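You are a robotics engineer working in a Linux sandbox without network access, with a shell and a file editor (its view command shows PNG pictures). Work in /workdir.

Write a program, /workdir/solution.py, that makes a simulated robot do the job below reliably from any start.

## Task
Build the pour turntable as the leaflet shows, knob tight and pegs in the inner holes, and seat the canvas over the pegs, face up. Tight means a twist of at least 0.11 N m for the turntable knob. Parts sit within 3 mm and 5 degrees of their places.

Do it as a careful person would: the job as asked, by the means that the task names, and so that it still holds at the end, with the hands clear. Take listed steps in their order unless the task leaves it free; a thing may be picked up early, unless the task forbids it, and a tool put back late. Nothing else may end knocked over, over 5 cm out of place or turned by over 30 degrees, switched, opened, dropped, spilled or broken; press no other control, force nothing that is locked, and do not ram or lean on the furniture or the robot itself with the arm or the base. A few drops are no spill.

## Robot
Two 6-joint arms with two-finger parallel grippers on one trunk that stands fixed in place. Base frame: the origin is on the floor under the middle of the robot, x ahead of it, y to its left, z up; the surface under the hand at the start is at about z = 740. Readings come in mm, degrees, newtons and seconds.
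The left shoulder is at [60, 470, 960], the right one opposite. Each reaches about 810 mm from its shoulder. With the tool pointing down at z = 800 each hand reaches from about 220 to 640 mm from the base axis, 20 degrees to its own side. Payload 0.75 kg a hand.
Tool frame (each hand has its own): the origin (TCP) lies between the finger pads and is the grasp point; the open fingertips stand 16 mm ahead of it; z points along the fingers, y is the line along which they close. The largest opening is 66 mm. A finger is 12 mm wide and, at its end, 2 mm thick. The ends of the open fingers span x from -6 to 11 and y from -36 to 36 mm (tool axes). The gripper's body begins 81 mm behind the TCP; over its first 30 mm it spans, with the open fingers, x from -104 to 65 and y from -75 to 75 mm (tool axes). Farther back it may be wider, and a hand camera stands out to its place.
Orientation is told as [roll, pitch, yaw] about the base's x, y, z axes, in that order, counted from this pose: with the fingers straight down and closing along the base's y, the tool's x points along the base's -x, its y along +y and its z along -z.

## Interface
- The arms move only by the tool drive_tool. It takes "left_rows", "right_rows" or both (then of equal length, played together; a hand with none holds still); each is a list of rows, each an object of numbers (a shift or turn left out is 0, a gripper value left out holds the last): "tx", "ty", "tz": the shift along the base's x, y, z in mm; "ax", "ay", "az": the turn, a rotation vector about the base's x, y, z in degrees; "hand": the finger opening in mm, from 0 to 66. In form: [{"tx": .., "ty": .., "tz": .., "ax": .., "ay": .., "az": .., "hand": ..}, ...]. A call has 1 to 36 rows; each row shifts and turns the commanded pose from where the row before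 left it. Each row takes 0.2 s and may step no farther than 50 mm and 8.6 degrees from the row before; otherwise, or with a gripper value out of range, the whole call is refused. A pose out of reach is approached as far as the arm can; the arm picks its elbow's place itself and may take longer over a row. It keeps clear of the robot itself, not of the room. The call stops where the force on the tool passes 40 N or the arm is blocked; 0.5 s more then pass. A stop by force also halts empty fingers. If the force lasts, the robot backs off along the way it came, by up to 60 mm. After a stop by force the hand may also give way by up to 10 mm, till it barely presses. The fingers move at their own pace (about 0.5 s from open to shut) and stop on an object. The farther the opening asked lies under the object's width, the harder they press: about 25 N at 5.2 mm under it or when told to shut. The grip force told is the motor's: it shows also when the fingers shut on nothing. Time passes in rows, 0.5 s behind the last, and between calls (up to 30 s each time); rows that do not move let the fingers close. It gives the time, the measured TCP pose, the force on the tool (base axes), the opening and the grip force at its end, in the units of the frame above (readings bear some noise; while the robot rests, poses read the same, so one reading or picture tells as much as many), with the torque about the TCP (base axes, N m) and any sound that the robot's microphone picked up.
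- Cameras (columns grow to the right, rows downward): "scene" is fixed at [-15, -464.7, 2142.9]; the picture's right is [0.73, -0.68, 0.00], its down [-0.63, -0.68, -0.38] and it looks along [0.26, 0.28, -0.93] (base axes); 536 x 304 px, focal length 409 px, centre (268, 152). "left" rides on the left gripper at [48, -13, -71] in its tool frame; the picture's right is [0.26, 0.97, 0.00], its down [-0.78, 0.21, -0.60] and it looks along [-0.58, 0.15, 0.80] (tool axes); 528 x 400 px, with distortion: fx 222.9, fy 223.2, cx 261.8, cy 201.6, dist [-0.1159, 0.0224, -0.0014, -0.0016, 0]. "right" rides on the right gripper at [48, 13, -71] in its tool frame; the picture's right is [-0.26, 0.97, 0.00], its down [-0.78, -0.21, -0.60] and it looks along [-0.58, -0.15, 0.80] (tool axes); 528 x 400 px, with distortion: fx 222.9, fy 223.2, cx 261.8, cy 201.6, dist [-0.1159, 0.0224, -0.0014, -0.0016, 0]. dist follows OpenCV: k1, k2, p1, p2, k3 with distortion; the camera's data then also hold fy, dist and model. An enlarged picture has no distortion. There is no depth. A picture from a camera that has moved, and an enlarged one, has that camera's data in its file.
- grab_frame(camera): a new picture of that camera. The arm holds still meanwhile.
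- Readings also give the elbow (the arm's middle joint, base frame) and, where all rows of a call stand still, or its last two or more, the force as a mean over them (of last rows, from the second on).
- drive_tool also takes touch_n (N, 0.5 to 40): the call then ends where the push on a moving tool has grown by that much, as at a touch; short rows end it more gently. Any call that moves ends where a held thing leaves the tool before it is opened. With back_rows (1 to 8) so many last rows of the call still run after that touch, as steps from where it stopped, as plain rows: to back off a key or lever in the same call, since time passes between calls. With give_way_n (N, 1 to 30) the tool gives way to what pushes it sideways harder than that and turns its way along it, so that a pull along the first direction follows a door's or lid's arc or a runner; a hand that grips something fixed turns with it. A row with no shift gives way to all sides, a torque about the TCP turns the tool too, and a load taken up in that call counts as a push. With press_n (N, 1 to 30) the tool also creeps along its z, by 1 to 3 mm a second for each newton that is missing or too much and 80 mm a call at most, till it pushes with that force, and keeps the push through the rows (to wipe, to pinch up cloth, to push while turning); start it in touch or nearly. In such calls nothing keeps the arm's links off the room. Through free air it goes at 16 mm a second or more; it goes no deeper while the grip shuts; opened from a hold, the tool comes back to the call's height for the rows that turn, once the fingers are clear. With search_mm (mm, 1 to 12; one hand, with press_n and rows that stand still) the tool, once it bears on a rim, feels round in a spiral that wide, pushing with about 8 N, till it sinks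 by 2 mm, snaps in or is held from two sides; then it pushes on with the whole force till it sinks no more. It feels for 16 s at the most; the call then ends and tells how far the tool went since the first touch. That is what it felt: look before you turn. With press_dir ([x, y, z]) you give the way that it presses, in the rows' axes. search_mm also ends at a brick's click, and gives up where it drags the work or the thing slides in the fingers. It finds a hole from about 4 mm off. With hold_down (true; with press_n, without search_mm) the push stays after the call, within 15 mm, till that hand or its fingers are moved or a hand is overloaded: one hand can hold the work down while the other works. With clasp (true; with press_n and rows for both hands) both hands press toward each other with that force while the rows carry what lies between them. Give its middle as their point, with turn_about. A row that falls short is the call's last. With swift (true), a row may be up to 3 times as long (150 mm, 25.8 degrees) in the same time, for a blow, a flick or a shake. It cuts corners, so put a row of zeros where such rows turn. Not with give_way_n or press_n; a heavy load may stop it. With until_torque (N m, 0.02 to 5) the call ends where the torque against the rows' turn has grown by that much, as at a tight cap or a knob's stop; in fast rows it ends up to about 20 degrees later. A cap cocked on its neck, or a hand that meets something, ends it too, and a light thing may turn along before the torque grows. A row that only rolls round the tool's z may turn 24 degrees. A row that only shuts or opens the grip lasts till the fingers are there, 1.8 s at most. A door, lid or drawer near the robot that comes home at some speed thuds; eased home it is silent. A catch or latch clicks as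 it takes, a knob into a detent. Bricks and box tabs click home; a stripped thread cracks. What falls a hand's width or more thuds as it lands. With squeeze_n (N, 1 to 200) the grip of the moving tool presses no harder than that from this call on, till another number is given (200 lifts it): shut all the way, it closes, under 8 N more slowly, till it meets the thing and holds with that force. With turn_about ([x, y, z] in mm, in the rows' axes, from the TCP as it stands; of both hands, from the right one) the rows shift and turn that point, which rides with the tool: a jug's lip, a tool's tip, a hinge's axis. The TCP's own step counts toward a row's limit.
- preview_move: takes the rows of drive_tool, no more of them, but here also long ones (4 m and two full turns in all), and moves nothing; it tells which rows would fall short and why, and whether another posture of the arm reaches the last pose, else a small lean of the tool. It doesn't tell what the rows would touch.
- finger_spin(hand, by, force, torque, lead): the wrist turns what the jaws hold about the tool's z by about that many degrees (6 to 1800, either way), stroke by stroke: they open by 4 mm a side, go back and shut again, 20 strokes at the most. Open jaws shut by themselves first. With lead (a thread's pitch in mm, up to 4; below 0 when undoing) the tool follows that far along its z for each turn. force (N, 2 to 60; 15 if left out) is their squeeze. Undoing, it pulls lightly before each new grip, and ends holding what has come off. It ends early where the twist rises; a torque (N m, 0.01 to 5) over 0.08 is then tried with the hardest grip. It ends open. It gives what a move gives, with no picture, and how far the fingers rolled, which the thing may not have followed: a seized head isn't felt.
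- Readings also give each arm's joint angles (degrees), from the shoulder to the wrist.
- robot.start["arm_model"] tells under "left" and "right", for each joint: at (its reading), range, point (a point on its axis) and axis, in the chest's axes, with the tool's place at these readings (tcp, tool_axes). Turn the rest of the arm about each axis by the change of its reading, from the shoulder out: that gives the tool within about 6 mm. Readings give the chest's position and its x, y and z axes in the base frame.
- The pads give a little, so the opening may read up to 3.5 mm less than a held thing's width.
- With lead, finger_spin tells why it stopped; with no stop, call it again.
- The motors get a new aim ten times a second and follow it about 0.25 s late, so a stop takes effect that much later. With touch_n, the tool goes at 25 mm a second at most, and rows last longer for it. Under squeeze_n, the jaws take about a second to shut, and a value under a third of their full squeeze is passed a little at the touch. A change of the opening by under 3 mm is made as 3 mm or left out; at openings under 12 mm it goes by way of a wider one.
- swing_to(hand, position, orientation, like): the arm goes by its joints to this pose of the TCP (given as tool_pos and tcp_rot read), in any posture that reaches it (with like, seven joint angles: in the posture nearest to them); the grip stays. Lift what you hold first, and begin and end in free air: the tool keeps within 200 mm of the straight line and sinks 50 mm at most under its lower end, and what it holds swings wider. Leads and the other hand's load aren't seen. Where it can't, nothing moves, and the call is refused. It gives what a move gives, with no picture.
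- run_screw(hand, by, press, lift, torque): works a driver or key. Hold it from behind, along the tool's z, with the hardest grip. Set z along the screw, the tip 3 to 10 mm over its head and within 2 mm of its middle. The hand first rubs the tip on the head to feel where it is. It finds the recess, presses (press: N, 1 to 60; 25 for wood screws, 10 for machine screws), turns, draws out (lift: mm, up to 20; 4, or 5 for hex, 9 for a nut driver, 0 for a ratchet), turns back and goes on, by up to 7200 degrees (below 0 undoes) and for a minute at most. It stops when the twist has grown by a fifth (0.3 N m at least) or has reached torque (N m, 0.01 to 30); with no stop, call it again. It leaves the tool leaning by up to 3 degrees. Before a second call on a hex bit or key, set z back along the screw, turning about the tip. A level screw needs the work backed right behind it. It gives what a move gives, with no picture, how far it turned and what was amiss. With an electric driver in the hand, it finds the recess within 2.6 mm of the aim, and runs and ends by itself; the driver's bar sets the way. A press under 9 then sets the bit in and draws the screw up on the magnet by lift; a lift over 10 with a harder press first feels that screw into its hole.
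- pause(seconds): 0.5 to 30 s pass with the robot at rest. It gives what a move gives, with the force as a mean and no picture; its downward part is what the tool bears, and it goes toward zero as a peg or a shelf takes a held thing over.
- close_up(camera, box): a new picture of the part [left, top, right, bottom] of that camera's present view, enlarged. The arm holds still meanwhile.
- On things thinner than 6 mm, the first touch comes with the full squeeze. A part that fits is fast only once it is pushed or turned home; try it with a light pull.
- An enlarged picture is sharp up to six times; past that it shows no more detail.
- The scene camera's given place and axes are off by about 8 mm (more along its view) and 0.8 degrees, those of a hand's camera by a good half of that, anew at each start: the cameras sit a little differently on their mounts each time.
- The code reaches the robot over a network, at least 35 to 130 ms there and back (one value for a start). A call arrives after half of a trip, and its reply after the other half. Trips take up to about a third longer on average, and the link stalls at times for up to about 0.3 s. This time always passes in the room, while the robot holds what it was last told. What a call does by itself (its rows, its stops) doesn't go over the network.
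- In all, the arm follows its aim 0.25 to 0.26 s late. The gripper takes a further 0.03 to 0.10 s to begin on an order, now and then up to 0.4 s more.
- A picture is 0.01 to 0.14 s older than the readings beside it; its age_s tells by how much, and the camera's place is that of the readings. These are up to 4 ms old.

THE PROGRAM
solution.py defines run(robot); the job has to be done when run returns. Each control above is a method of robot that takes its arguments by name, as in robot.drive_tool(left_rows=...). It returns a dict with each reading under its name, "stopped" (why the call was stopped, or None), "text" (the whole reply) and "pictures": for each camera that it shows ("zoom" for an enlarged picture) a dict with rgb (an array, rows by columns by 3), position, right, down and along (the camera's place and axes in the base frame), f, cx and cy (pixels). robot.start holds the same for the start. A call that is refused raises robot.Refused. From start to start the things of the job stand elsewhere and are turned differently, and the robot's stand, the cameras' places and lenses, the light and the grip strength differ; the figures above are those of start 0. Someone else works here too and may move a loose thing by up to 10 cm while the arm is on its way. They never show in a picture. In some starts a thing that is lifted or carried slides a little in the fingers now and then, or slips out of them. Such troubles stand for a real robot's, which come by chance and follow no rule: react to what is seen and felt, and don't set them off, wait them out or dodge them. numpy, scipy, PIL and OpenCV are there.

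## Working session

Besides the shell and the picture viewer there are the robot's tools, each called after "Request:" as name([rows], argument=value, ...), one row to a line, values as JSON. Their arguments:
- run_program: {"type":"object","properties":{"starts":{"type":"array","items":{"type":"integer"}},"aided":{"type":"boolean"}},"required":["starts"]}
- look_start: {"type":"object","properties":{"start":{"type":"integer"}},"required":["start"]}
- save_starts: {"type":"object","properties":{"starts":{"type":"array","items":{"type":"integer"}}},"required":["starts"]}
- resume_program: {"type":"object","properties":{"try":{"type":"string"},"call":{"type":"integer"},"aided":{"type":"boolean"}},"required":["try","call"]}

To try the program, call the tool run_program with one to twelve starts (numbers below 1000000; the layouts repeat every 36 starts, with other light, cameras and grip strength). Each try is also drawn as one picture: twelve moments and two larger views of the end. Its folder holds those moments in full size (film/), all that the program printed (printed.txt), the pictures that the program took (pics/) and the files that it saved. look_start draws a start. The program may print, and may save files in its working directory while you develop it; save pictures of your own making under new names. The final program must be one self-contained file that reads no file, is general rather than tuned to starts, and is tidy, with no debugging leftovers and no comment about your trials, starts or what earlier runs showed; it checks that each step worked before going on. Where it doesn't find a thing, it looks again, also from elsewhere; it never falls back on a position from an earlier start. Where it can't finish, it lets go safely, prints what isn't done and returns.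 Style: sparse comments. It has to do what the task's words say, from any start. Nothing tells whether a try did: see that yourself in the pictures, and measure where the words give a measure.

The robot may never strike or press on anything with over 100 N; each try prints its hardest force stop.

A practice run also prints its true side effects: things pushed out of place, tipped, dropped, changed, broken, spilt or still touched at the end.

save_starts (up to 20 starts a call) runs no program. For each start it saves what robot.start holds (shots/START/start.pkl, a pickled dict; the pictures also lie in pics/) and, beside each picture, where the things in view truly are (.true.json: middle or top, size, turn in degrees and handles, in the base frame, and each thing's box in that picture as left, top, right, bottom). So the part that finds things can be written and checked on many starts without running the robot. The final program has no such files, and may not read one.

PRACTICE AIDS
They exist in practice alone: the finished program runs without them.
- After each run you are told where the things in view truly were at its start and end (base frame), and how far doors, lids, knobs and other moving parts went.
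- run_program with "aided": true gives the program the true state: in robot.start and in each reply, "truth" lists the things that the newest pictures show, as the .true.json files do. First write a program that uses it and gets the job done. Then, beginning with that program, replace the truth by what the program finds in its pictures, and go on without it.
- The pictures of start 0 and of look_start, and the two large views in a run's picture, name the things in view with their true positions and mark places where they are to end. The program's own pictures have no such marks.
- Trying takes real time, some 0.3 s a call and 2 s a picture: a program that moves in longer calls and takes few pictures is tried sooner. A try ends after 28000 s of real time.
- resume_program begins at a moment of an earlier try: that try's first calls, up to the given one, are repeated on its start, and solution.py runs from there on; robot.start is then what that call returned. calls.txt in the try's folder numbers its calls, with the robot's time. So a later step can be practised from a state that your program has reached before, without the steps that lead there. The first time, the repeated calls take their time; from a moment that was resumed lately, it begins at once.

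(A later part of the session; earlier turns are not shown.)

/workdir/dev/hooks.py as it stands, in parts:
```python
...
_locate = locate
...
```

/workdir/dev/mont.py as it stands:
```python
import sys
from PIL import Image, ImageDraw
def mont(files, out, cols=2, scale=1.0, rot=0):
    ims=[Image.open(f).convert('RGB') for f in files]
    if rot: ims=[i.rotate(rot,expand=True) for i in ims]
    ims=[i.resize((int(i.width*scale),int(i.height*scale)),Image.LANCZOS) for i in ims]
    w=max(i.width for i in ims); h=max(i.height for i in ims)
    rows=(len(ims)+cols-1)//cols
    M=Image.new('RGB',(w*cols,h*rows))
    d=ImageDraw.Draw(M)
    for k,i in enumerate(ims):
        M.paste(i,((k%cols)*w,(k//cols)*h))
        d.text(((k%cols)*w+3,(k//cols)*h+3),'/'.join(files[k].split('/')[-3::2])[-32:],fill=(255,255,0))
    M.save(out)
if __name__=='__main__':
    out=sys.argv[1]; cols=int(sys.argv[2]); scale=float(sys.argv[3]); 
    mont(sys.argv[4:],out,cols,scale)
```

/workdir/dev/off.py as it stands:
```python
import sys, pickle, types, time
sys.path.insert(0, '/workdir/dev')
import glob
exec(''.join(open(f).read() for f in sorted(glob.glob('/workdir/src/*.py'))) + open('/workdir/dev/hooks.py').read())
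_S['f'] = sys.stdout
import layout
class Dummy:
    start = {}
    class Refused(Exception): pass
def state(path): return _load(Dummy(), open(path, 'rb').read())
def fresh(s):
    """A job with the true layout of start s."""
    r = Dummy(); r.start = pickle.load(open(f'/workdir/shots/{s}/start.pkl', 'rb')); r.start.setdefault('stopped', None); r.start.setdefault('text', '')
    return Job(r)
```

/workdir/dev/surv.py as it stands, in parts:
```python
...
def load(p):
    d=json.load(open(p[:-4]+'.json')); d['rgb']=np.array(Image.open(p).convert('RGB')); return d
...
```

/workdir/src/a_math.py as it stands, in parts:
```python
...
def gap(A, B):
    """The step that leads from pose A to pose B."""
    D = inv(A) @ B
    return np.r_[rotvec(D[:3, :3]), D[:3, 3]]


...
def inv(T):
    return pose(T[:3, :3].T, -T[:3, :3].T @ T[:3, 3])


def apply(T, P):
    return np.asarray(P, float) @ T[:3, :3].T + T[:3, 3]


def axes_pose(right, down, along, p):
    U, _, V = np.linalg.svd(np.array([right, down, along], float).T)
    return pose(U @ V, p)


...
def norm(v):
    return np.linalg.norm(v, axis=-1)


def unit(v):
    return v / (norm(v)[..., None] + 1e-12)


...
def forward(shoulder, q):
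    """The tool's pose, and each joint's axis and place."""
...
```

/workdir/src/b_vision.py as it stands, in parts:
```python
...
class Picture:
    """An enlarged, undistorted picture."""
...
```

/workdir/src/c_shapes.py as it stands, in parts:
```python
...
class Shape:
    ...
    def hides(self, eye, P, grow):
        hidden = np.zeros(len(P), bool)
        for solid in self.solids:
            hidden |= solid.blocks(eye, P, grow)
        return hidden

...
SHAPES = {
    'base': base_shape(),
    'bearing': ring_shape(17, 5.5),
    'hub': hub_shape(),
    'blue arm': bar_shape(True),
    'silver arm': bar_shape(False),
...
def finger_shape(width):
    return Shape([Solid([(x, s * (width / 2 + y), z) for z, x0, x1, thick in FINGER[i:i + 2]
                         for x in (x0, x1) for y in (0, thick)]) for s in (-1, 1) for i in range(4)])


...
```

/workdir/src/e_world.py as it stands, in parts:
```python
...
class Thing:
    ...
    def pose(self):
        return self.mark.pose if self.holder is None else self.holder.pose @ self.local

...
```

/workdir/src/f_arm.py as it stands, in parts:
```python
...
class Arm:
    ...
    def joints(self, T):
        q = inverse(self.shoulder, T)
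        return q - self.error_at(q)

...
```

```bash
cd /workdir && ls runs/035_start8/ov | head -30 | tr '\n' ' '; grep -v "glide\|  swing" runs/035_start8/log.txt | awk '$1>=148 && $1<=320' | cut -c1-200 | grep  "see\|take\|creep" | head -40; python dev/mont.py /tmp/m.png 3 0.8 runs/035_start8/ov/0012*.jpg runs/035_start8/ov/0016*.jpg runs/035_start8/ov/0046*.jpg runs/035_start8/ov/0151*.jpg runs/035_start8/ov/0152*.jpg runs/035_start8/ov/0204*.jpg
```

```text
0010_base.jpg 0010_base.pkl 0012_fingers.jpg 0012_fingers.pkl 0014_base.jpg 0014_base.pkl 0016_fingers.jpg 0016_fingers.pkl 0018_base.jpg 0018_base.pkl 0020_base.jpg 0020_base.pkl 0022_base.jpg 0022_base.pkl 0025_canvas.jpg 0025_canvas.pkl 0027_fingers.jpg 0027_fingers.pkl 0029_canvas.jpg 0029_canvas.pkl 0031_fingers.jpg 0031_fingers.pkl 0033_base.jpg 0033_base.pkl 0035_canvas.jpg 0035_canvas.pkl 0037_base.jpg 0037_base.pkl 0044_collar.jpg 0044_collar.pkl  148   take width 24.8
 151   see r collar share 0.61 n 96 d 112 off 3.1 FAILED
 152   see r collar share 0.95 n 100 d 108 off 7.2 err [-1.7 -4.1  5.4] tilt 0.5/1 moved [ 0.1 -0.2  0.   2.3 -2.5  6.3]
 154   see r collar share 0.97 n 100 d 108 off 0.0 err [-5.1 -3.6  4.6] tilt 0.2/0 moved [ 0.   0.1 -0.  -0.  -0.   0. ]
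 162   creep -> 8.7 n 8 entry: lat 2.1 1.0 0.5 ang 0.1 F0 2.0 after: maxlat 0.5 maxFxy 1.0 maxF 0.0 end F 2.6 2.4 4.4
 166  see r base share 0.91 n 192 d 221 off 0.9 err [ 0.2 -1.5  0.2] tilt 0.2/0
 177  creep -> -1.5 n 9 entry: lat 0.2 1.0 1.2 ang 0.6 F0 6.5 after: maxlat 1.5 maxFxy 10.3 maxF 0.0 end F 7.0 5.4 6.5
 178  take width 7.8
 184   see r base share 0.91 n 176 d 240 off 4.2 err [ 0.4 -1.7 -0.9] tilt 0.3/0
 186   see r bearing share 0.90 n 132 d 173 off 1.6 err [-1.7 -2.2 -0.4] tilt 0.2/0
 187   see r collar share 0.93 n 133 d 166 off 3.6 err [-1.8 -3.1 -1.2] tilt 0.3/0
 189  see r bearing share 0.95 n 129 d 144 off 1.4 err [-1.6 -1.2 -0.5] tilt 0.1/0
 200  creep -> 1.8 n 9 entry: lat 0.3 0.7 0.7 ang 0.4 F0 2.5 after: maxlat 0.7 maxFxy 2.4 maxF 0.0 end F 3.4 1.7 8.8
 201  take width 32.0
 204  see r bearing share 0.59 n 107 d 110 off 5.6 FAILED
 205  see r bearing share 0.91 n 116 d 106 off 6.9 err [-6.3 -3.7  5.4] tilt 0.7/1 moved [ 0.1 -0.1  0.  -6.3 -3.5  5.5]
 207  see r base share 0.98 n 127 d 215 off 0.9 err [-0.2 -1.2 -0.7] tilt 0.1/0
 209  see r bearing share 0.95 n 116 d 106 off 0.1 err [-4.6 -3.8  5.7] tilt 0.9/1 moved [ 0.   0.2 -0.  -0.1 -0.   0.1]
 219  creep -> 79.3 n 10 entry: lat 1.2 1.0 1.1 ang 0.4 F0 1.8 after: maxlat 1.1 maxFxy 0.6 maxF 0.0 end F 2.2 6.3 7.0
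 224  see r bearing share 0.96 n 115 d 106 off 0.4 err [-4.3 -4.6  5.8] tilt 2.9/3 moved [-1.   2.  -0.  -0.2 -0.1  0.3]
 226  see r base share 0.97 n 136 d 216 off 0.4 err [-0.1 -1.2 -0.4] tilt 0.1/0
 228  see r bearing share 0.97 n 115 d 106 off 0.0 err [-4.6 -4.1  5.9] tilt 0.4/1 moved [-0.  0.  0. -0. -0. -0.]
 237  creep -> 78.0 n 9 entry: lat 0.1 0.3 0.6 ang 0.1 F0 2.3 after: maxlat 0.6 maxFxy 5.4 maxF 0.0 end F 2.1 5.4 7.9
 241  see r bearing share 0.93 n 113 d 105 off 1.2 err [-4.6 -3.9  5.8] tilt 7.4/7 moved [-3.1  5.7 -0.  -0.5 -0.3  1.1]
 243  see r base share 0.97 n 140 d 211 off 0.3 err [-0.2 -1.1 -0.2] tilt 0.1/0
 245  see r bearing share 0.95 n 113 d 105 off 0.1 err [-5.2 -4.6  5.2] tilt 0.6/0 moved [ 0.   0.1 -0.  -0.   0.   0. ]
 254  creep -> 79.3 n 9 entry: lat 0.9 1.1 0.8 ang 0.4 F0 2.1 after: maxlat 0.8 maxFxy 2.6 maxF 0.0 end F 2.7 1.9 7.4
 259  see r bearing share 0.95 n 113 d 104 off 0.1 err [-5.5 -5.   5.6] tilt 1.8/2 moved [-0.4  0.6  0.  -0.  -0.   0.1]
 261  see r base share 0.96 n 139 d 211 off 0.2 err [-0.2 -1.1 -0.2] tilt 0.1/0
 263  see r bearing share 0.95 n 113 d 104 off 0.1 err [-5.  -4.4  5.6] tilt 0.6/0 moved [-0.1  0.   0.  -0.  -0.   0. ]
 272  creep -> 78.9 n 9 entry: lat 0.4 0.9 0.6 ang 0.3 F0 2.1 after: maxlat 0.6 maxFxy 3.3 maxF 0.0 end F 3.4 2.1 7.3
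 276  see r bearing share 0.96 n 113 d 104 off 0.4 err [-5.  -5.   5.7] tilt 3.1/3 moved [-1.1  2.  -0.  -0.2 -0.1  0.3]
 279  see r bearing share 0.94 n 113 d 104 off 0.1 err [-5.8 -2.7  5.9] tilt 12.1/12 moved [ 0.  -0.1  0.   0.   0.  -0. ]
 289  creep -> 4.5 n 10 entry: lat 0.6 0.6 0.4 ang 0.2 F0 1.7 after: maxlat 0.4 maxFxy 3.7 maxF 0.0 end F 1.1 1.7 6.2
 294   see r bearing share 0.90 n 133 d 173 off 5.9 err [-1.2 -2.2 -0.4] tilt 0.2/0
 296  see r bearing share 0.92 n 130 d 144 off 0.7 err [-1.2 -1.7 -0.3] tilt 0.2/0
 307  creep -> 2.1 n 9 entry: lat 1.9 1.4 1.3 ang 0.3 F0 2.7 after: maxlat 1.3 maxFxy 8.9 maxF 0.0 end F 2.0 5.0 8.2
 308  take width 32.7
 311  see r bearing share 0.66 n 100 d 113 off 2.9 FAILED
 312  see r bearing share 0.94 n 103 d 109 off 6.7 err [-5.2 -4.3  5.9] tilt 0.5/1 moved [ 0.1  0.2  0.  -2.5 -2.2  5.8]
```

View /tmp/m.png

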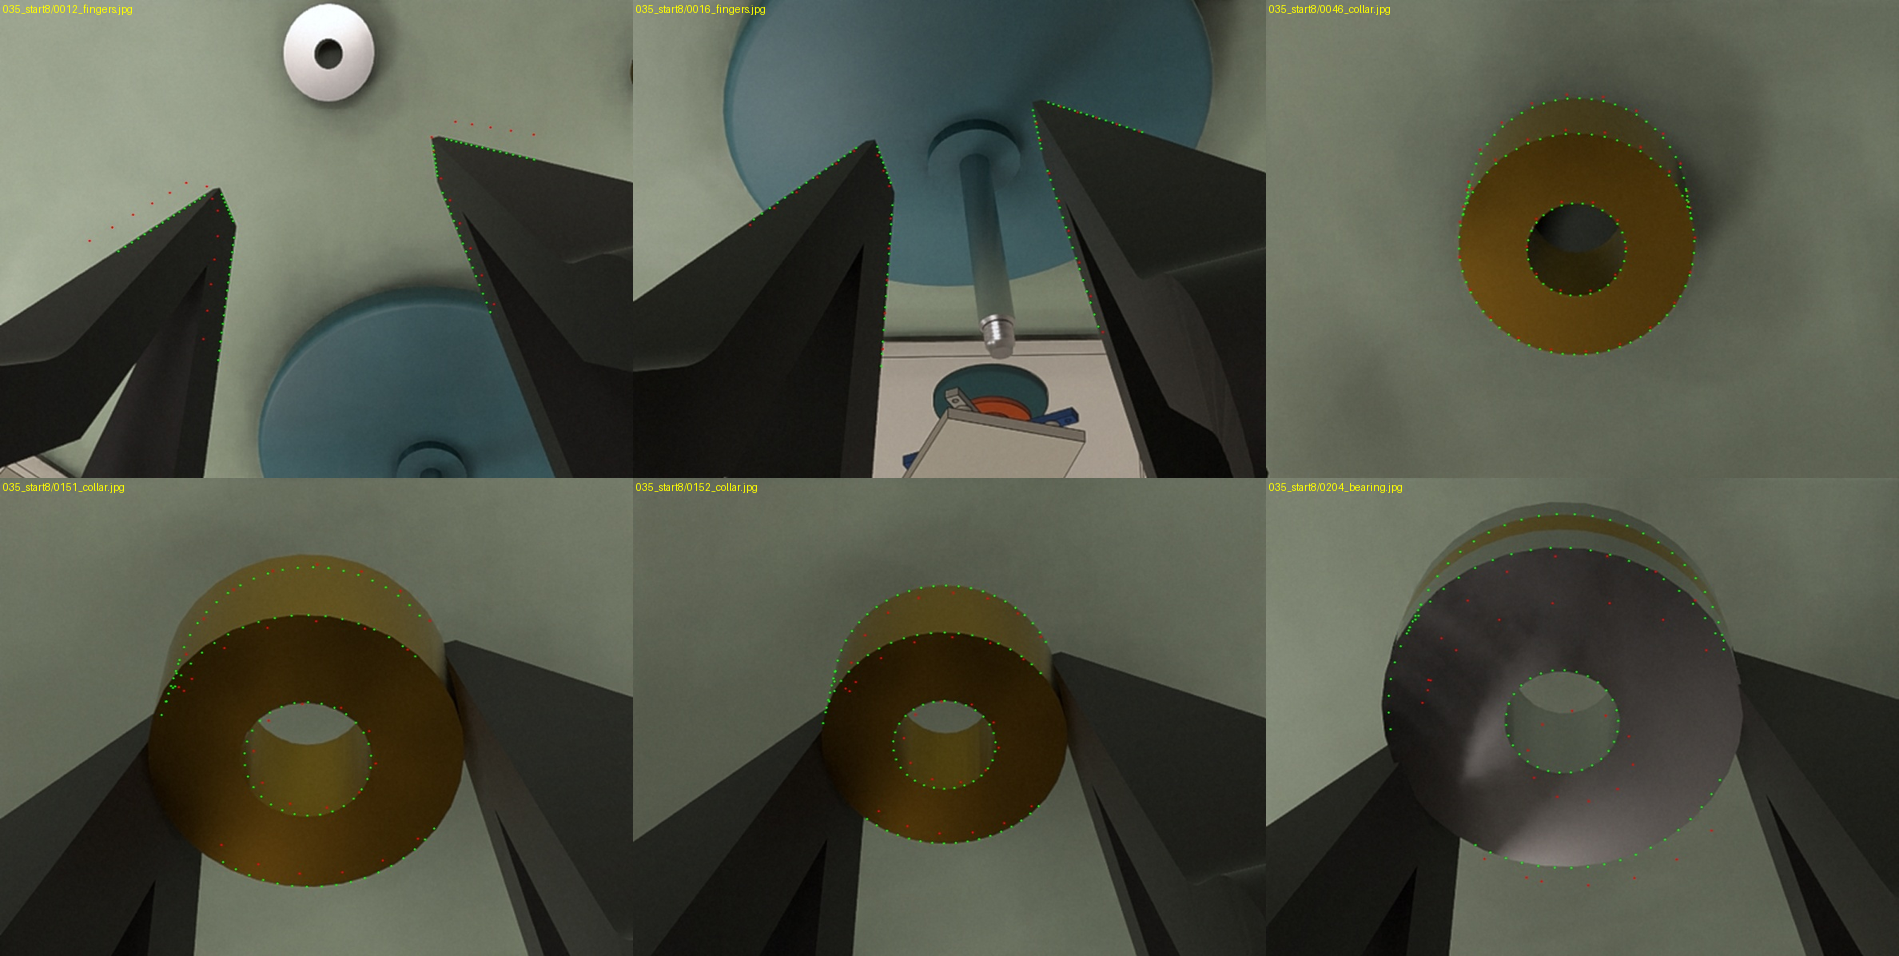

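```bash
cd /workdir && cat dev/hooks.py | cut -c1-220
```

```text
# ================================================================ dev hooks
import pickle as _pk, time as _time, traceback as _tb, os as _os
np.set_printoptions(precision=1, suppress=True, linewidth=200)
_NM = {'base': 'turntable base', 'bearing': 'thrust bearing', 'hub': 'turntable hub', 'blue arm': 'blue turntable arm', 'silver arm': 'silver turntable arm',
       'collar': 'brass collar', 'peg': 'canvas peg', 'canvas': 'class canvas', 'knob': 'turntable knob'}
_H = {'base': 50, 'bearing': 6, 'hub': 16.5, 'blue arm': 6, 'silver arm': 6, 'collar': 6, 'peg': 22, 'canvas': 8.5, 'knob': 7}
_S = dict(n=0, truth=[], f=None, depth=0, pic=None, k=0, clock=0, fits=[], t0=_time.time(), job=None, last=None)
def _log(*a):
    _S['f'].write(f"{_S['n']:4d} " + ' ' * _S['depth'] + ' '.join(str(x) for x in a) + '\n'); _S['f'].flush()
def _err(kind, T):
    c = [t for t in _S['truth'] if t['name'] == _NM.get(kind)]
    if not c: return ''
    m = apply(T, (0, 0, _H[kind])); t = min(c, key=lambda t: norm(m - t['centre']))
    per = 180 if 'arm' in kind else 90 if kind in ('hub', 'canvas') else 0
    return f"err {m - t['centre']}" + (f" yaw {wrap(yaw_of(T) / DEG - t['yaw'], per):.1f}" if per else '') + f" tilt {tilt_of(T) / DEG:.1f}/{t['tilt']}"
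class _Robot:
    def __init__(s, r): s._r = r; s.start = r.start; s.Refused = r.Refused; _S['truth'] = r.start.get('truth', [])
    def __getattr__(s, name):
        f = getattr(s._r, name)
        def call(**k):
            t0 = _time.time()
            try: r = f(**k); _S['in'] = _S.get('in', 0) + _time.time() - t0
            except s._r.Refused as e: _log('REFUSED', name, e); raise
            _S['n'] += 1; _S['clock'] = r.get('clock', _S['clock']); _S['last'] = r
            if r.get('truth'): _S['truth'] = r['truth']
            if r.get('stopped'): _log('STOPPED', r['stopped'])
            extra = [l for l in r['text'].split('\n') if any(w in l.lower() for w in ('sound', 'heard', 'thud', 'click', 'short', 'left the', 'slip'))]
            if extra or name == 'finger_spin': _log('TEXT', extra if name != 'finger_spin' else [l for l in r['text'].split('\n') if not l.startswith(('left_', 'right_', 'chest', 'truth'))][:6])
            return r
        return call
def _wrap(cls, name, after=None, before=None):
    f = getattr(cls, name)
    def g(s, *a, **k):
        if before: _log(name, before(s, *a, **k)); _S['depth'] += 1
        try: r = f(s, *a, **k)
        except Trouble as e:
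            if not getattr(e, 'seen', 0): _log('TROUBLE', e); e.seen = 1
            raise
        finally: _S['depth'] -= bool(before)
        if after:
            t = after(s, r, *a, **k)
            if t: _log(name, t)
        return r
    setattr(cls, name, g)
_locate = locate
def locate(picture, shape, expected, cov, hidden):
    fit = _locate(picture, shape, expected, cov, hidden); _S['fits'].append((picture, shape, expected, cov, hidden, fit)); return fit
def _overlay(kind):
    fits, _S['fits'] = _S['fits'], []
    if not fits: return 'no picture'
    picture, shape, expected, cov, hidden, fit = max(fits, key=lambda f: f[5].share if f[5] else -1)
    im = cv2.resize(picture.rgb[..., ::-1], None, fx=1.5, fy=1.5, interpolation=cv2.INTER_CUBIC); keep = None
    for T, col in ((expected, (0, 0, 255)),) + (((fit.pose, (0, 255, 0)),) if fit else ()):
        P = apply(T, shape.seen_from(inv(T)[:3, 3])[0]); hid = hidden(P); uv = (picture.project(P[~hid]) + .5) * 1.5 - .5
        for u, v in uv[::1 if col[1] else 3]: cv2.circle(im, (int(np.clip(u, -99, 9999) * 16), int(np.clip(v, -99, 9999) * 16)), 12, col, -1, cv2.LINE_AA, 4)
    _os.makedirs('ov', exist_ok=True); nm = f"ov/{_S['n']:04d}_{kind.replace(' ', '')}"
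    cv2.imwrite(nm + '.jpg', im)
    T = fit.pose if fit else expected; P = shape.edges_from(inv(T)[:3, 3])[0]
    _pk.dump(dict(rgb=picture.rgb, f=picture.f, centre=picture.centre, expected=expected, cov=cov, pose=fit and fit.pose, share=fit and fit.share, kind=kind,
                  hiders=getattr(hidden, 'others', None)), open(nm + '.pkl', 'wb'))
    return f"share {fit.share:.2f} n {fit.count} d {norm(fit.pose[:3, 3]):.0f} off {norm(gap(expected, fit.pose)[3:]):.1f}" if fit else 'no fit'
_hider = Worker.hider
def _hider2(s, arm, q, thing):
    h = _hider(s, arm, q, thing); o = h.__closure__[0].cell_contents
    names = {id(v): k for k, v in SHAPES.items()}
    h.others = [(M, names.get(id(sh), round(arm.width)), g) for M, sh, g in o]; return h
Worker.hider = _hider2
_wrap(Worker, 'see', lambda s, r, arm, thing, *a, **k: f"{arm.name[0]} {thing.kind} {_overlay(thing.kind)} " + (_err(thing.kind, r.pose) if r else 'FAILED') +
      (f" moved {gap(thing.local, inv(arm.pose) @ r.pose) * (57.3, 57.3, 57.3, 1, 1, 1)}" if r and thing.holder is arm else ''))
_wrap(Worker, 'see_fingers', lambda s, r, arm: f"{_overlay('fingers')} cam {arm.errors[12:] * (57.3, 57.3, 57.3, 1, 1, 1)}")
_wrap(Worker, 'learn', lambda s, r, arm, thing, *a, **k: f"{thing.kind} {thing.pose[:3, 3]} {_err(thing.kind, thing.pose)}")
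_wrap(Worker, 'calibrate', lambda s, r, arm, *a: f"{arm.name} dq {arm.errors[:6] / DEG} sag {(arm.errors[6:12] / DEG).round(2).tolist()}", lambda s, arm, *a: arm.name)
_wrap(Worker, 'read_map', lambda s, r, *a: ' '.join(f"{t.kind[:4]}{t.middle[:2].round().astype(int).tolist() if t.known else '?'}" for t in s.world.things if t.kind not in ('platform', 'battens') and t.holder is None))
_wrap(Worker, 'inspect', None, lambda s, t: t.kind)
_lean = lambda T: np.degrees(np.arccos(-T[2, 2]))
_wrap(Handler, 'plan', lambda s, r, thing, *a, **k: f"{thing.kind} " + (f"{r.arm.name} cost {r.cost:.1f} lean {_lean(r.tool):.0f} open {r.opening} q {(r.arm.joints(r.tool) / DEG).round()} -> {r.goal[:3, 3].round()} q {(r
_wrap(Handler, 'take', lambda s, r, thing, hold: f"width {hold.arm.width}")
_wrap(Handler, 'push', None, lambda s, t, h: f'{t.kind} {h.cost:.1f} {h.goal[:3, 3]}')
_wrap(Handler, 'move_aside', None, lambda s, t, *a: t.kind)
_note = Arm.note
def _note2(s, reply):
    aim = getattr(s, 'aim', None); r = _note(s, reply)
    if aim is not None: _S.setdefault('joints', []).append((_S['n'], s.side, inverse(s.shoulder, aim), s.q, s.want, s.force, _S['clock'], s.held and s.held.kind))
    return r
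Arm.note = _note2
_creep = Arm.creep
def _creep2(s, T, point, way=-UP, **k):
    t = []; play = s.play
    def play2(*a, **kk):
        r = play(*a, **kk); e = s.miss(T, point); ah = e[3:] @ way
        t.append((ah, norm(e[3:] - ah * way), -s.force @ way, norm(s.force - (s.force @ way) * way), norm(e[:3]) / DEG)); return r
    s.play = play2
    try: r = _creep(s, T, point, way, **k)
    finally: del s.play
    if t:
        t = np.array(t); g = k.get('guided', 0); i = max(np.searchsorted(-t[:, 0], -g) - 1, 0); f = lambda v: ' '.join(f'{x:.1f}' for x in v)
        _log(f"creep -> {r:.1f} n {len(t)} entry: lat {f(t[max(i - 2, 0):i + 1, 1])} ang {t[i, 4]:.1f} F0 {np.median(t[:i + 1, 2]):.1f} after: maxlat {t[i:, 1].max():.1f} maxFxy {t[i:, 3].max():.1f} maxF {t[i:-2, 2].max(
        _S.setdefault('creeps', []).append((_S['n'], t))
    return r
Arm.creep = _creep2
_rub = Arm.rub
def _rub2(s, point, *a, **k):
    t = []; play = s.play; p0 = apply(s.pose, point)
    def play2(*a, **kk):
        r = play(*a, **kk); d = apply(s.pose, point) - p0; t.append(f'({d[0]:.1f},{d[1]:.1f},{d[2]:.1f}|{s.force[2]:.0f})'); return r
    s.play = play2
    try: r = _rub(s, point, *a, **k)
    finally: del s.play
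    _log('rub', r, ' '.join(t)); return r
Arm.rub = _rub2
_wrap(Job, 'attempt', None, lambda s, step, *a, **k: f"{getattr(step, '__name__', None) or step.args} t={_S['clock']:.0f} real={_time.time() - _S['t0']:.0f}")
_wrap(Job, 'set_peg', None, lambda s, peg: _save(s) or '')
_wrap(Job, 'measure_seat', lambda s, r: f"{r[:3, 3]} {yaw_of(r) / DEG:.1f} {tr('blue arm', 'peg')}")
_is_seated = is_seated
def is_seated(T, goal, within):
    r = _is_seated(T, goal, within); _log('seated', r, gap(goal, T) * (57.3, 57.3, 57.3, 1, 1, 1), tr('canvas', 'base')); return r
_wrap(Arm, 'swing', lambda s, r, q: s.name)
_wrap(Job, 'base_spot', lambda s, r: f"{s.part['base'].pose[:2, 3]} -> {r[0]} {[t.kind for t in r[1]]}")
_wrap(Job, 'twist', lambda s, r, arm: f"{r} q6 {arm.q[5] / DEG:.0f} Tz {arm.torque[2]} F {arm.force} {tr('knob', 'base')}")
_wrap(Job, 'turn_table', None, lambda s, a: a / DEG)
_init = Job.__init__
_pk_Hold = Hold
def _init2(s, robot): _init(s, robot); _S['job'] = s
Job.__init__ = _init2
import io as _io, base64 as _b64, zlib as _zl
def _save(job):
    class P(_pk.Pickler):
        def persistent_id(s, o):
            if o is job.robot: return 'robot'
            if isinstance(o, type) and globals().get(o.__name__) is o: return 'g:' + o.__name__
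            if isinstance(o, Shape): return 's:' + next(k for k, v in SHAPES.items() if v is o)
    slim = lambda p: dict(p, rgb=np.zeros(p['rgb'].shape, np.uint8))
    for arm in job.arms: arm.lens = slim(arm.lens)
    f = _io.BytesIO(); P(f).dump((job, {k: slim(p) for k, p in job.robot.start['pictures'].items()}, _S['n']))
    open(f"state_{_S['n']:04d}.bin", 'wb').write(_zl.compress(f.getvalue()))
def _load(robot, data):
    class U(_pk.Unpickler):
        def persistent_load(s, i): return robot if i == 'robot' else globals()[i[2:]] if i[0] == 'g' else SHAPES[i[2:]]
    job, pictures, _S['n'] = U(_io.BytesIO(_zl.decompress(data))).load()
    robot.start = dict(robot.start, pictures=pictures); _S['job'] = job
    for a in job.arms: a.__dict__.setdefault('adrift', True); a.__dict__.setdefault('source', None)
    for t in job.world.things: t.__dict__.setdefault('doubtful', False); t.__dict__.setdefault('bad_holds', [])
    return job
def resumed(robot):
    start = robot.start
    off = lambda job: sum(norm(forward(a.shoulder, a.q)[0][:3, 3] - start[a.name + '_tool_pos']) for a in job.arms)
    job = _load(robot, _b64.b64decode(min(_STATES, key=lambda s: off(_load(robot, _b64.b64decode(s))))))
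    _log('resumed', off(job)); return job
_attempt = Job.attempt
def _attempt2(s, *a, **k):
    _save(s)
    try: return _attempt(s, *a, **k)
    except Trouble: raise
    except Exception as e: _log('CRASH', repr(e), [(f.name, f.lineno) for f in _tb.extract_tb(e.__traceback__) if f.name != 'g']); raise
Job.attempt = _attempt2
def shot(arm, name, P=None, margin=25):
    pic, _ = arm.snap(apply(arm.pose, [(0, 0, 10), (10, 20, 16), (-10, -20, 16)]) if P is None else P, margin)
    if pic: cv2.imwrite(f"x_{_S['n']:04d}_{name}.jpg", pic.rgb[..., ::-1])
def tr(*names): return [(t['centre'], t['yaw'], t['tilt']) for name in names for t in _S['truth'] if t['name'] == _NM[name]]
_run = run
def run(robot):
    _S.update(n=0, depth=0, t0=_time.time(), f=open('log.txt', 'w'))
    try: globals().get('experiment', _run)(_Robot(robot))
    except Exception as e: _log('CRASH', repr(e), [(f.name, f.lineno) for f in _tb.extract_tb(e.__traceback__) if f.name != 'g']); print(repr(e)[:200])
    if _S['job']: _save(_S['job'])
    _pk.dump(_S.pop('joints', 0), open('joints.pkl', 'wb')); _pk.dump(_S.pop('creeps', 0), open('creeps.pkl', 'wb'))
    _log('END', f"t={_S['clock']:.0f} real={_time.time() - _S['t0']:.0f} in calls {_S['in']:.0f}")
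```

```bash
cd /workdir && cat > dev/depth.py <<'E'
import sys; sys.path.insert(0,'/workdir/dev')
exec(open('/workdir/dev/off.py').read())
def refit(path):
    d=pickle.load(open(path,'rb'))
    if d['pose'] is None or d['kind']=='fingers': return None
    p=Picture(dict(rgb=d['rgb'],f=d['f'][0],fy=d['f'][1],cx=d['centre'][0]+.5,cy=d['centre'][1]+.5,right=(1,0,0),down=(0,1,0),along=(0,0,1),position=(0,0,0)))
    others=[(M,SHAPES[n] if isinstance(n,str) else finger_shape(n),g) for M,n,g in d['hiders']]
    hid=lambda P: np.any([sh.hides(M[:3,3],apply(M,P),g) for M,sh,g in others],axis=0)
    T=d['pose']; ray=np.r_[0,0,0,unit(inv(T)[:3,3])]
    cov=d['cov']+400*np.outer(ray,ray)
    f=_locate(p,SHAPES[d['kind']],T,cov,hid)
    return d,f
if __name__=='__main__':
    for n in sys.argv[2:]:
        for path in glob.glob(f'/workdir/runs/{sys.argv[1]}/ov/{int(n):04d}_*.pkl'):
            r=refit(path)
            if r: d,f=r; print(n,d['kind'],f"f {d['f'][0]:.0f} exp {norm(d['expected'][:3,3]):.1f} fit {norm(d['pose'][:3,3]):.1f} ({d['share']:.2f}) free {norm(f.pose[:3,3]):.1f} ({f.share:.2f}) dir {unit(f.pose[:3,3])*100}")
E
python dev/depth.py 035_start8 10 14 18 20 22 44 46 62 64 135 137 151 152 186 187 189 204 205 207; sed -n 1,30p runs/035_start8/pics/047_zoom.json; cat runs/035_start8/pics/000_right.json
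```

```text
10 base f 266 exp 259.1 fit 278.2 (0.90) free 278.2 (0.91) dir [18.7 32.1 92.9]
14 base f 378 exp 249.9 fit 253.0 (0.90) free 253.0 (0.92) dir [  2.6 -18.5  98.2]
18 base f 427 exp 269.9 fit 272.2 (0.92) free 272.2 (0.93) dir [  3.3 -20.2  97.9]
20 base f 348 exp 232.8 fit 233.0 (0.88) free 232.9 (0.89) dir [  3.  -23.   97.3]
22 base f 428 exp 270.9 fit 272.4 (0.88) free 272.5 (0.89) dir [  3.  -21.9  97.5]
44 collar f 820 exp 171.8 fit 173.8 (0.95) free 173.9 (0.94) dir [ 4.1 -9.6 99.5]
46 collar f 974 exp 142.8 fit 143.4 (0.96) free 143.4 (0.95) dir [  1.7 -24.8  96.9]
62 collar f 852 exp 170.1 fit 171.1 (0.92) free 171.2 (0.93) dir [  4.4 -14.1  98.9]
64 collar f 1000 exp 144.0 fit 144.4 (0.95) free 144.4 (0.95) dir [  1.7 -24.2  97. ]
135 collar f 844 exp 168.2 fit 168.5 (0.90) free 168.6 (0.90) dir [  6.1 -13.7  98.9]
137 collar f 996 exp 143.2 fit 144.7 (0.96) free 144.7 (0.97) dir [ -0.7 -23.5  97.2]
151 collar f 977 exp 115.0 fit 112.0 (0.61) free 107.8 (0.97) dir [  0.6 -15.3  98.8]
152 collar f 760 exp 115.0 fit 107.8 (0.95) free 107.8 (0.97) dir [  0.6 -15.3  98.8]
186 bearing f 733 exp 172.2 fit 173.1 (0.90) free 173.2 (0.90) dir [  6.1 -12.7  99. ]
187 collar f 782 exp 164.7 fit 166.0 (0.93) free 166.1 (0.94) dir [-33.6 -38.9  85.8]
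189 bearing f 883 exp 142.8 fit 143.7 (0.95) free 143.7 (0.95) dir [  2.7 -24.7  96.9]
204 bearing f 835 exp 114.4 fit 109.8 (0.59) free 106.3 (0.93) dir [ -0.4 -18.5  98.3]
205 bearing f 667 exp 112.9 fit 106.3 (0.91) free 106.3 (0.94) dir [ -0.4 -18.5  98.3]
207 base f 366 exp 214.9 fit 215.4 (0.98) free 215.5 (0.99) dir [  2.7 -41.8  90.8]
{"position": [350.0, 47.5, 942.2], "right": [0.1821, 0.9829, 0.0283], "down": [0.7871, -0.1629, 0.5948], "along": [0.5892, -0.086, -0.8033], "f": 483.7, "cx": 329.4, "cy": 126.9, "age_s": 0.052}{"position": [287.0, -116.4, 1073.9], "right": [0.2567, 0.9665, -0.0118], "down": [0.7798, -0.1999, 0.5933], "along": [0.571, -0.1615, -0.8049], "f": 222.9, "cx": 261.8, "cy": 201.6, "fy": 223.2, "dist": [-0.1159, 0.0224, -0.0014, -0.0016, 0], "model": "radial", "age_s": 0.027}
```

```bash
cd /workdir && cat > /tmp/mt.py <<'E'
import sys; sys.path.insert(0,'/workdir/dev')
exec(open('/workdir/dev/off.py').read())
np.set_printoptions(precision=2)
for s in range(24):
    job=fresh(s); st=job.robot.start; out=f'{s:2d}'
    for arm in job.arms:
        d=st['pictures'][arm.name]; C=axes_pose(d['right'],d['down'],d['along'],d['position'])
        M=inv(forward(arm.shoulder,arm.q)[0])@C
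        out+=f"  {gap(arm.mount,M)*(57.3,57.3,57.3,1,1,1)} f {d['f']}"
    print(out, st['chest position'] if 'chest position' in st else '')
E
python /tmp/mt.py
```

```text
 0  [-0.02  0.04  0.02  0.17  0.52 -0.71] f 222.9  [-0.02  0.04  0.02 -0.65 -0.32  0.12] f 222.9 [0.0, -0.0, 960.1]
 1  [ 0.01 -0.03 -0.    0.09  0.17 -0.71] f 222.9  [-0.   -0.03  0.01 -0.5  -0.71 -0.02] f 222.9 [-0.2, -0.2, 960.1]
 2  [ 0.07 -0.08 -0.02 -0.49  0.15  0.72] f 222.9  [ 0.01 -0.07  0.02  0.2   0.29  0.79] f 222.9 [0.2, -0.0, 960.0]
 3  [ 0.07  0.03  0.11  0.11  0.6  -0.24] f 222.9  [ 0.08  0.03  0.05  0.31 -0.84  0.09] f 222.9 [0.2, 0.0, 960.0]
 4  [ 0.05  0.09 -0.09 -0.17  0.18 -0.36] f 222.9  [ 0.07  0.09 -0.04 -0.58 -0.13  0.45] f 222.9 [0.1, -0.1, 959.8]
 5  [ 0.01  0.04  0.03  0.08  0.61 -0.4 ] f 222.9  [ 0.02 -0.02  0.04 -0.22 -0.81  0.03] f 222.9 [0.1, -0.2, 960.0]
 6  [-0.03 -0.1   0.04  0.04  0.35 -0.77] f 222.9  [-0.02 -0.01  0.1   0.02  0.5   0.89] f 222.9 [-0.0, 0.1, 960.1]
 7  [ 0.06  0.1  -0.    0.01  0.38 -0.63] f 222.9  [ 0.04  0.05 -0.07 -0.62 -0.45  0.38] f 222.9 [-0.1, -0.1, 960.1]
 8  [-0.1  -0.02  0.1  -0.4  -0.01 -0.51] f 222.9  [-0.1   0.    0.06  0.12  0.07  7.72] f 222.9 [0.0, 0.1, 960.2]
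 9  [-0.04  0.01  0.08  0.01  0.28 -0.37] f 222.9  [-0.03 -0.01  0.01 -0.44 -0.39  0.13] f 222.9 [0.0, -0.0, 960.1]
10  [ 0.11  0.08  0.03 -0.01  0.46 -0.58] f 222.9  [ 0.08 -0.04 -0.07 -0.46 -0.38  0.29] f 222.9 [-0.1, 0.1, 960.0]
11  [-0.04  0.03 -0.13 -0.13  0.38 -0.4 ] f 222.9  [-0.09  0.04 -0.12  0.31 -0.91  0.1 ] f 222.9 [0.1, -0.1, 959.9]
12  [-0.04  0.05 -0.1   0.36  0.14 -0.59] f 222.9  [ 0.   -0.04 -0.04 -0.1  -0.38  0.65] f 222.9 [0.0, 0.1, 960.0]
13  [-0.    0.01 -0.04  0.28  0.45 -0.4 ] f 222.9  [-0.05  0.    0.02 -0.6  -0.16  0.54] f 222.9 [0.1, -0.2, 960.1]
14  [ 0.04  0.02 -0.02  0.34  0.55 -0.1 ] f 222.9  [-0.04  0.01 -0.02 -0.19 -0.4   0.33] f 222.9 [0.3, 0.1, 959.8]
15  [-0.05  0.19 -0.08  0.21  0.58 -0.34] f 222.9  [-0.07  0.13 -0.04 -0.04 -0.68 -0.27] f 222.9 [0.1, -0.0, 960.0]
16  [ 0.   -0.1  -0.05 -0.06  0.05 -0.83] f 222.9  [-0.09 -0.07 -0.03 -0.14  0.15  0.61] f 222.9 [-0.1, 0.0, 959.9]
17  [ 0.03 -0.05 -0.04 -0.3   0.35 -0.52] f 222.9  [-0.04  0.06 -0.04  0.67 -0.58  0.16] f 222.9 [0.1, 0.1, 960.0]
18  [ 0.02  0.06  0.03  0.21  0.49 -0.39] f 222.9  [ 0.01  0.08  0.01 -0.36 -0.6   0.25] f 222.9 [-0.1, 0.1, 960.0]
19  [-0.03  0.1   0.01 -0.28  0.63 -0.76] f 222.9  [ 0.05  0.08  0.04  0.61 -0.24  0.45] f 222.9 [-0.0, -0.2, 960.0]
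20  [ 0.08  0.07 -0.06 -0.44  0.63 -0.27] f 222.9  [ 0.07 -0.01 -0.08  0.45 -0.7   0.41] f 222.9 [-0.0, -0.0, 960.0]
21  [-0.    0.1  -0.1   0.33 -0.82 -0.61] f 222.9  [ 0.03  0.07 -0.15 -0.46 -0.14  0.49] f 222.9 [-0.1, -0.0, 959.8]
22  [ 0.04  0.06  0.04 -0.53  0.28 -0.53] f 222.9  [ 0.   -0.    0.    0.46 -0.19  0.46] f 222.9 [0.2, 0.0, 960.0]
23  [-0.07 -0.09  0.06  0.12  0.36 -0.22] f 222.9  [ 0.03 -0.04  0.05  0.03 -0.56 -0.03] f 222.9 [-0.1, -0.0, 959.9]
```

```bash
cd /workdir && cat > /tmp/mt2.py <<'E'
import sys, json; sys.path.insert(0,'/workdir/dev')
exec(open('/workdir/dev/off.py').read())
np.set_printoptions(precision=2)
for run in ('035_start8','035_start20','035_start36','035_start47','035_start57','035_start86'):
    s=int(run.split('start')[1]); job=fresh(s%36)
    J=pickle.load(open(f'/workdir/runs/{run}/joints.pkl','rb'))
    last={}; G={1:[],-1:[]}
    pics={int(p.split('/')[-1].split('_')[0]):p for p in glob.glob(f'/workdir/runs/{run}/pics/*_zoom.json')}
    for n,side,aim,q,*_ in J:
        arm=job.arms[side<0]
        for k in (n+2,):
            if k in pics:
                d=json.load(open(pics[k])); C=axes_pose(d['right'],d['down'],d['along'],d['position'])
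                g=gap(arm.mount,inv(forward(arm.shoulder,q)[0])@C)*(57.3,57.3,57.3,1,1,1)
                if norm(g)<12: G[side].append(g)
    for side in (1,-1):
        d=json.load(open(f'/workdir/runs/{run}/pics/000_{job.arms[side<0].name}.json'))
        if G[side]: print(run,side,len(G[side]),np.median(G[side],0),np.std(G[side],0))
E
python /tmp/mt2.py
```

```text
035_start8 -1 1 [ 0.22 -0.44  0.76 -0.14 -1.79  6.39] [0. 0. 0. 0. 0. 0.]
035_start20 -1 2 [-0.75  0.52  0.04  1.78  1.81  1.43] [0.78 0.27 0.16 1.65 0.44 1.6 ]
035_start36 -1 3 [ 0.   -0.11 -0.53 -0.44  0.66 -0.11] [0.2  0.53 0.21 1.41 4.18 3.21]
035_start47 -1 3 [-0.07  0.98 -0.19  0.5   1.88 -1.7 ] [0.87 0.43 0.49 2.42 5.46 1.39]
035_start57 -1 3 [ 0.16  0.13 -0.21 -0.2  -0.2  -0.34] [0.46 0.57 0.34 2.17 3.31 1.82]
035_start86 -1 3 [ 0.07 -0.01 -0.03  0.53 -0.49  0.33] [1.08 0.64 0.27 1.78 4.21 0.94]
```

```bash
cd /workdir && cat > /tmp/mt2.py <<'E'
import sys, json; sys.path.insert(0,'/workdir/dev')
exec(open('/workdir/dev/off.py').read())
np.set_printoptions(precision=2)
for run in ('035_start8','035_start20','035_start36','035_start47','035_start57','035_start86'):
    s=int(run.split('start')[1]); job=fresh(s%36)
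    J=pickle.load(open(f'/workdir/runs/{run}/joints.pkl','rb'))
    calls=[l.split() for l in open(f'/workdir/runs/{run}/calls.txt')]
    ups=[int(c[0]) for c in calls if c[-1]=='close_up']
    pics=sorted(glob.glob(f'/workdir/runs/{run}/pics/*_zoom.json'),key=lambda p:int(p.split('/')[-1].split('_')[0]))
    at=dict(zip(ups,pics)); G={1:[],-1:[]}
    for n,side,aim,q,*_ in J:
        arm=job.arms[side<0]
        if n+1 in at:
            d=json.load(open(at[n+1])); C=axes_pose(d['right'],d['down'],d['along'],d['position'])
            g=gap(arm.mount,inv(forward(arm.shoulder,q)[0])@C)*(57.3,57.3,57.3,1,1,1)
            if norm(g)<12: G[side].append(g)
    for side in (1,-1):
        if G[side]: print(run,len(ups),len(pics),side,len(G[side]),np.median(G[side],0),np.std(G[side],0))
E
python /tmp/mt2.py
```

```text
035_start8 114 114 1 10 [-0.02 -0.04  0.06 -0.04  0.2  -0.45] [0.05 0.04 0.03 0.15 0.15 0.15]
035_start8 114 114 -1 84 [-0.06 -0.04  0.05  0.04  0.08  7.55] [0.05 0.03 0.04 0.3  0.21 0.22]
035_start20 123 123 1 31 [-0.02  0.03 -0.06 -0.01  0.3  -0.4 ] [0.04 0.04 0.04 0.23 0.21 0.23]
035_start20 123 123 -1 64 [ 0.01  0.05 -0.05  0.31 -0.17  0.41] [0.05 0.06 0.05 0.48 0.32 0.27]
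035_start36 112 112 1 18 [-0.08  0.05  0.04 -0.02  0.49 -0.25] [0.05 0.06 0.05 0.26 0.25 0.19]
035_start36 112 112 -1 71 [-0.08 -0.   -0.04  0.28 -0.19  0.46] [0.07 0.06 0.07 0.5  0.32 0.3 ]
035_start47 120 120 1 37 [-0.    0.07 -0.06  0.06  0.4  -0.4 ] [0.05 0.05 0.04 0.23 0.25 0.18]
035_start47 120 120 -1 58 [-0.04  0.07 -0.08  0.24 -0.12  0.3 ] [0.04 0.06 0.06 0.34 0.23 0.28]
035_start57 117 117 1 29 [ 0.01 -0.02 -0.01 -0.15  0.27 -0.29] [0.05 0.04 0.04 0.18 0.29 0.29]
035_start57 117 117 -1 62 [ 0.01 -0.    0.    0.3  -0.18  0.24] [0.05 0.05 0.05 0.42 0.31 0.25]
035_start86 134 134 1 44 [-0.06 -0.   -0.03 -0.14  0.3  -0.58] [0.04 0.05 0.04 0.22 0.26 0.17]
035_start86 134 134 -1 61 [ 0.03 -0.02 -0.05 -0.48 -0.38  0.3 ] [0.05 0.07 0.04 0.41 0.35 0.39]
```

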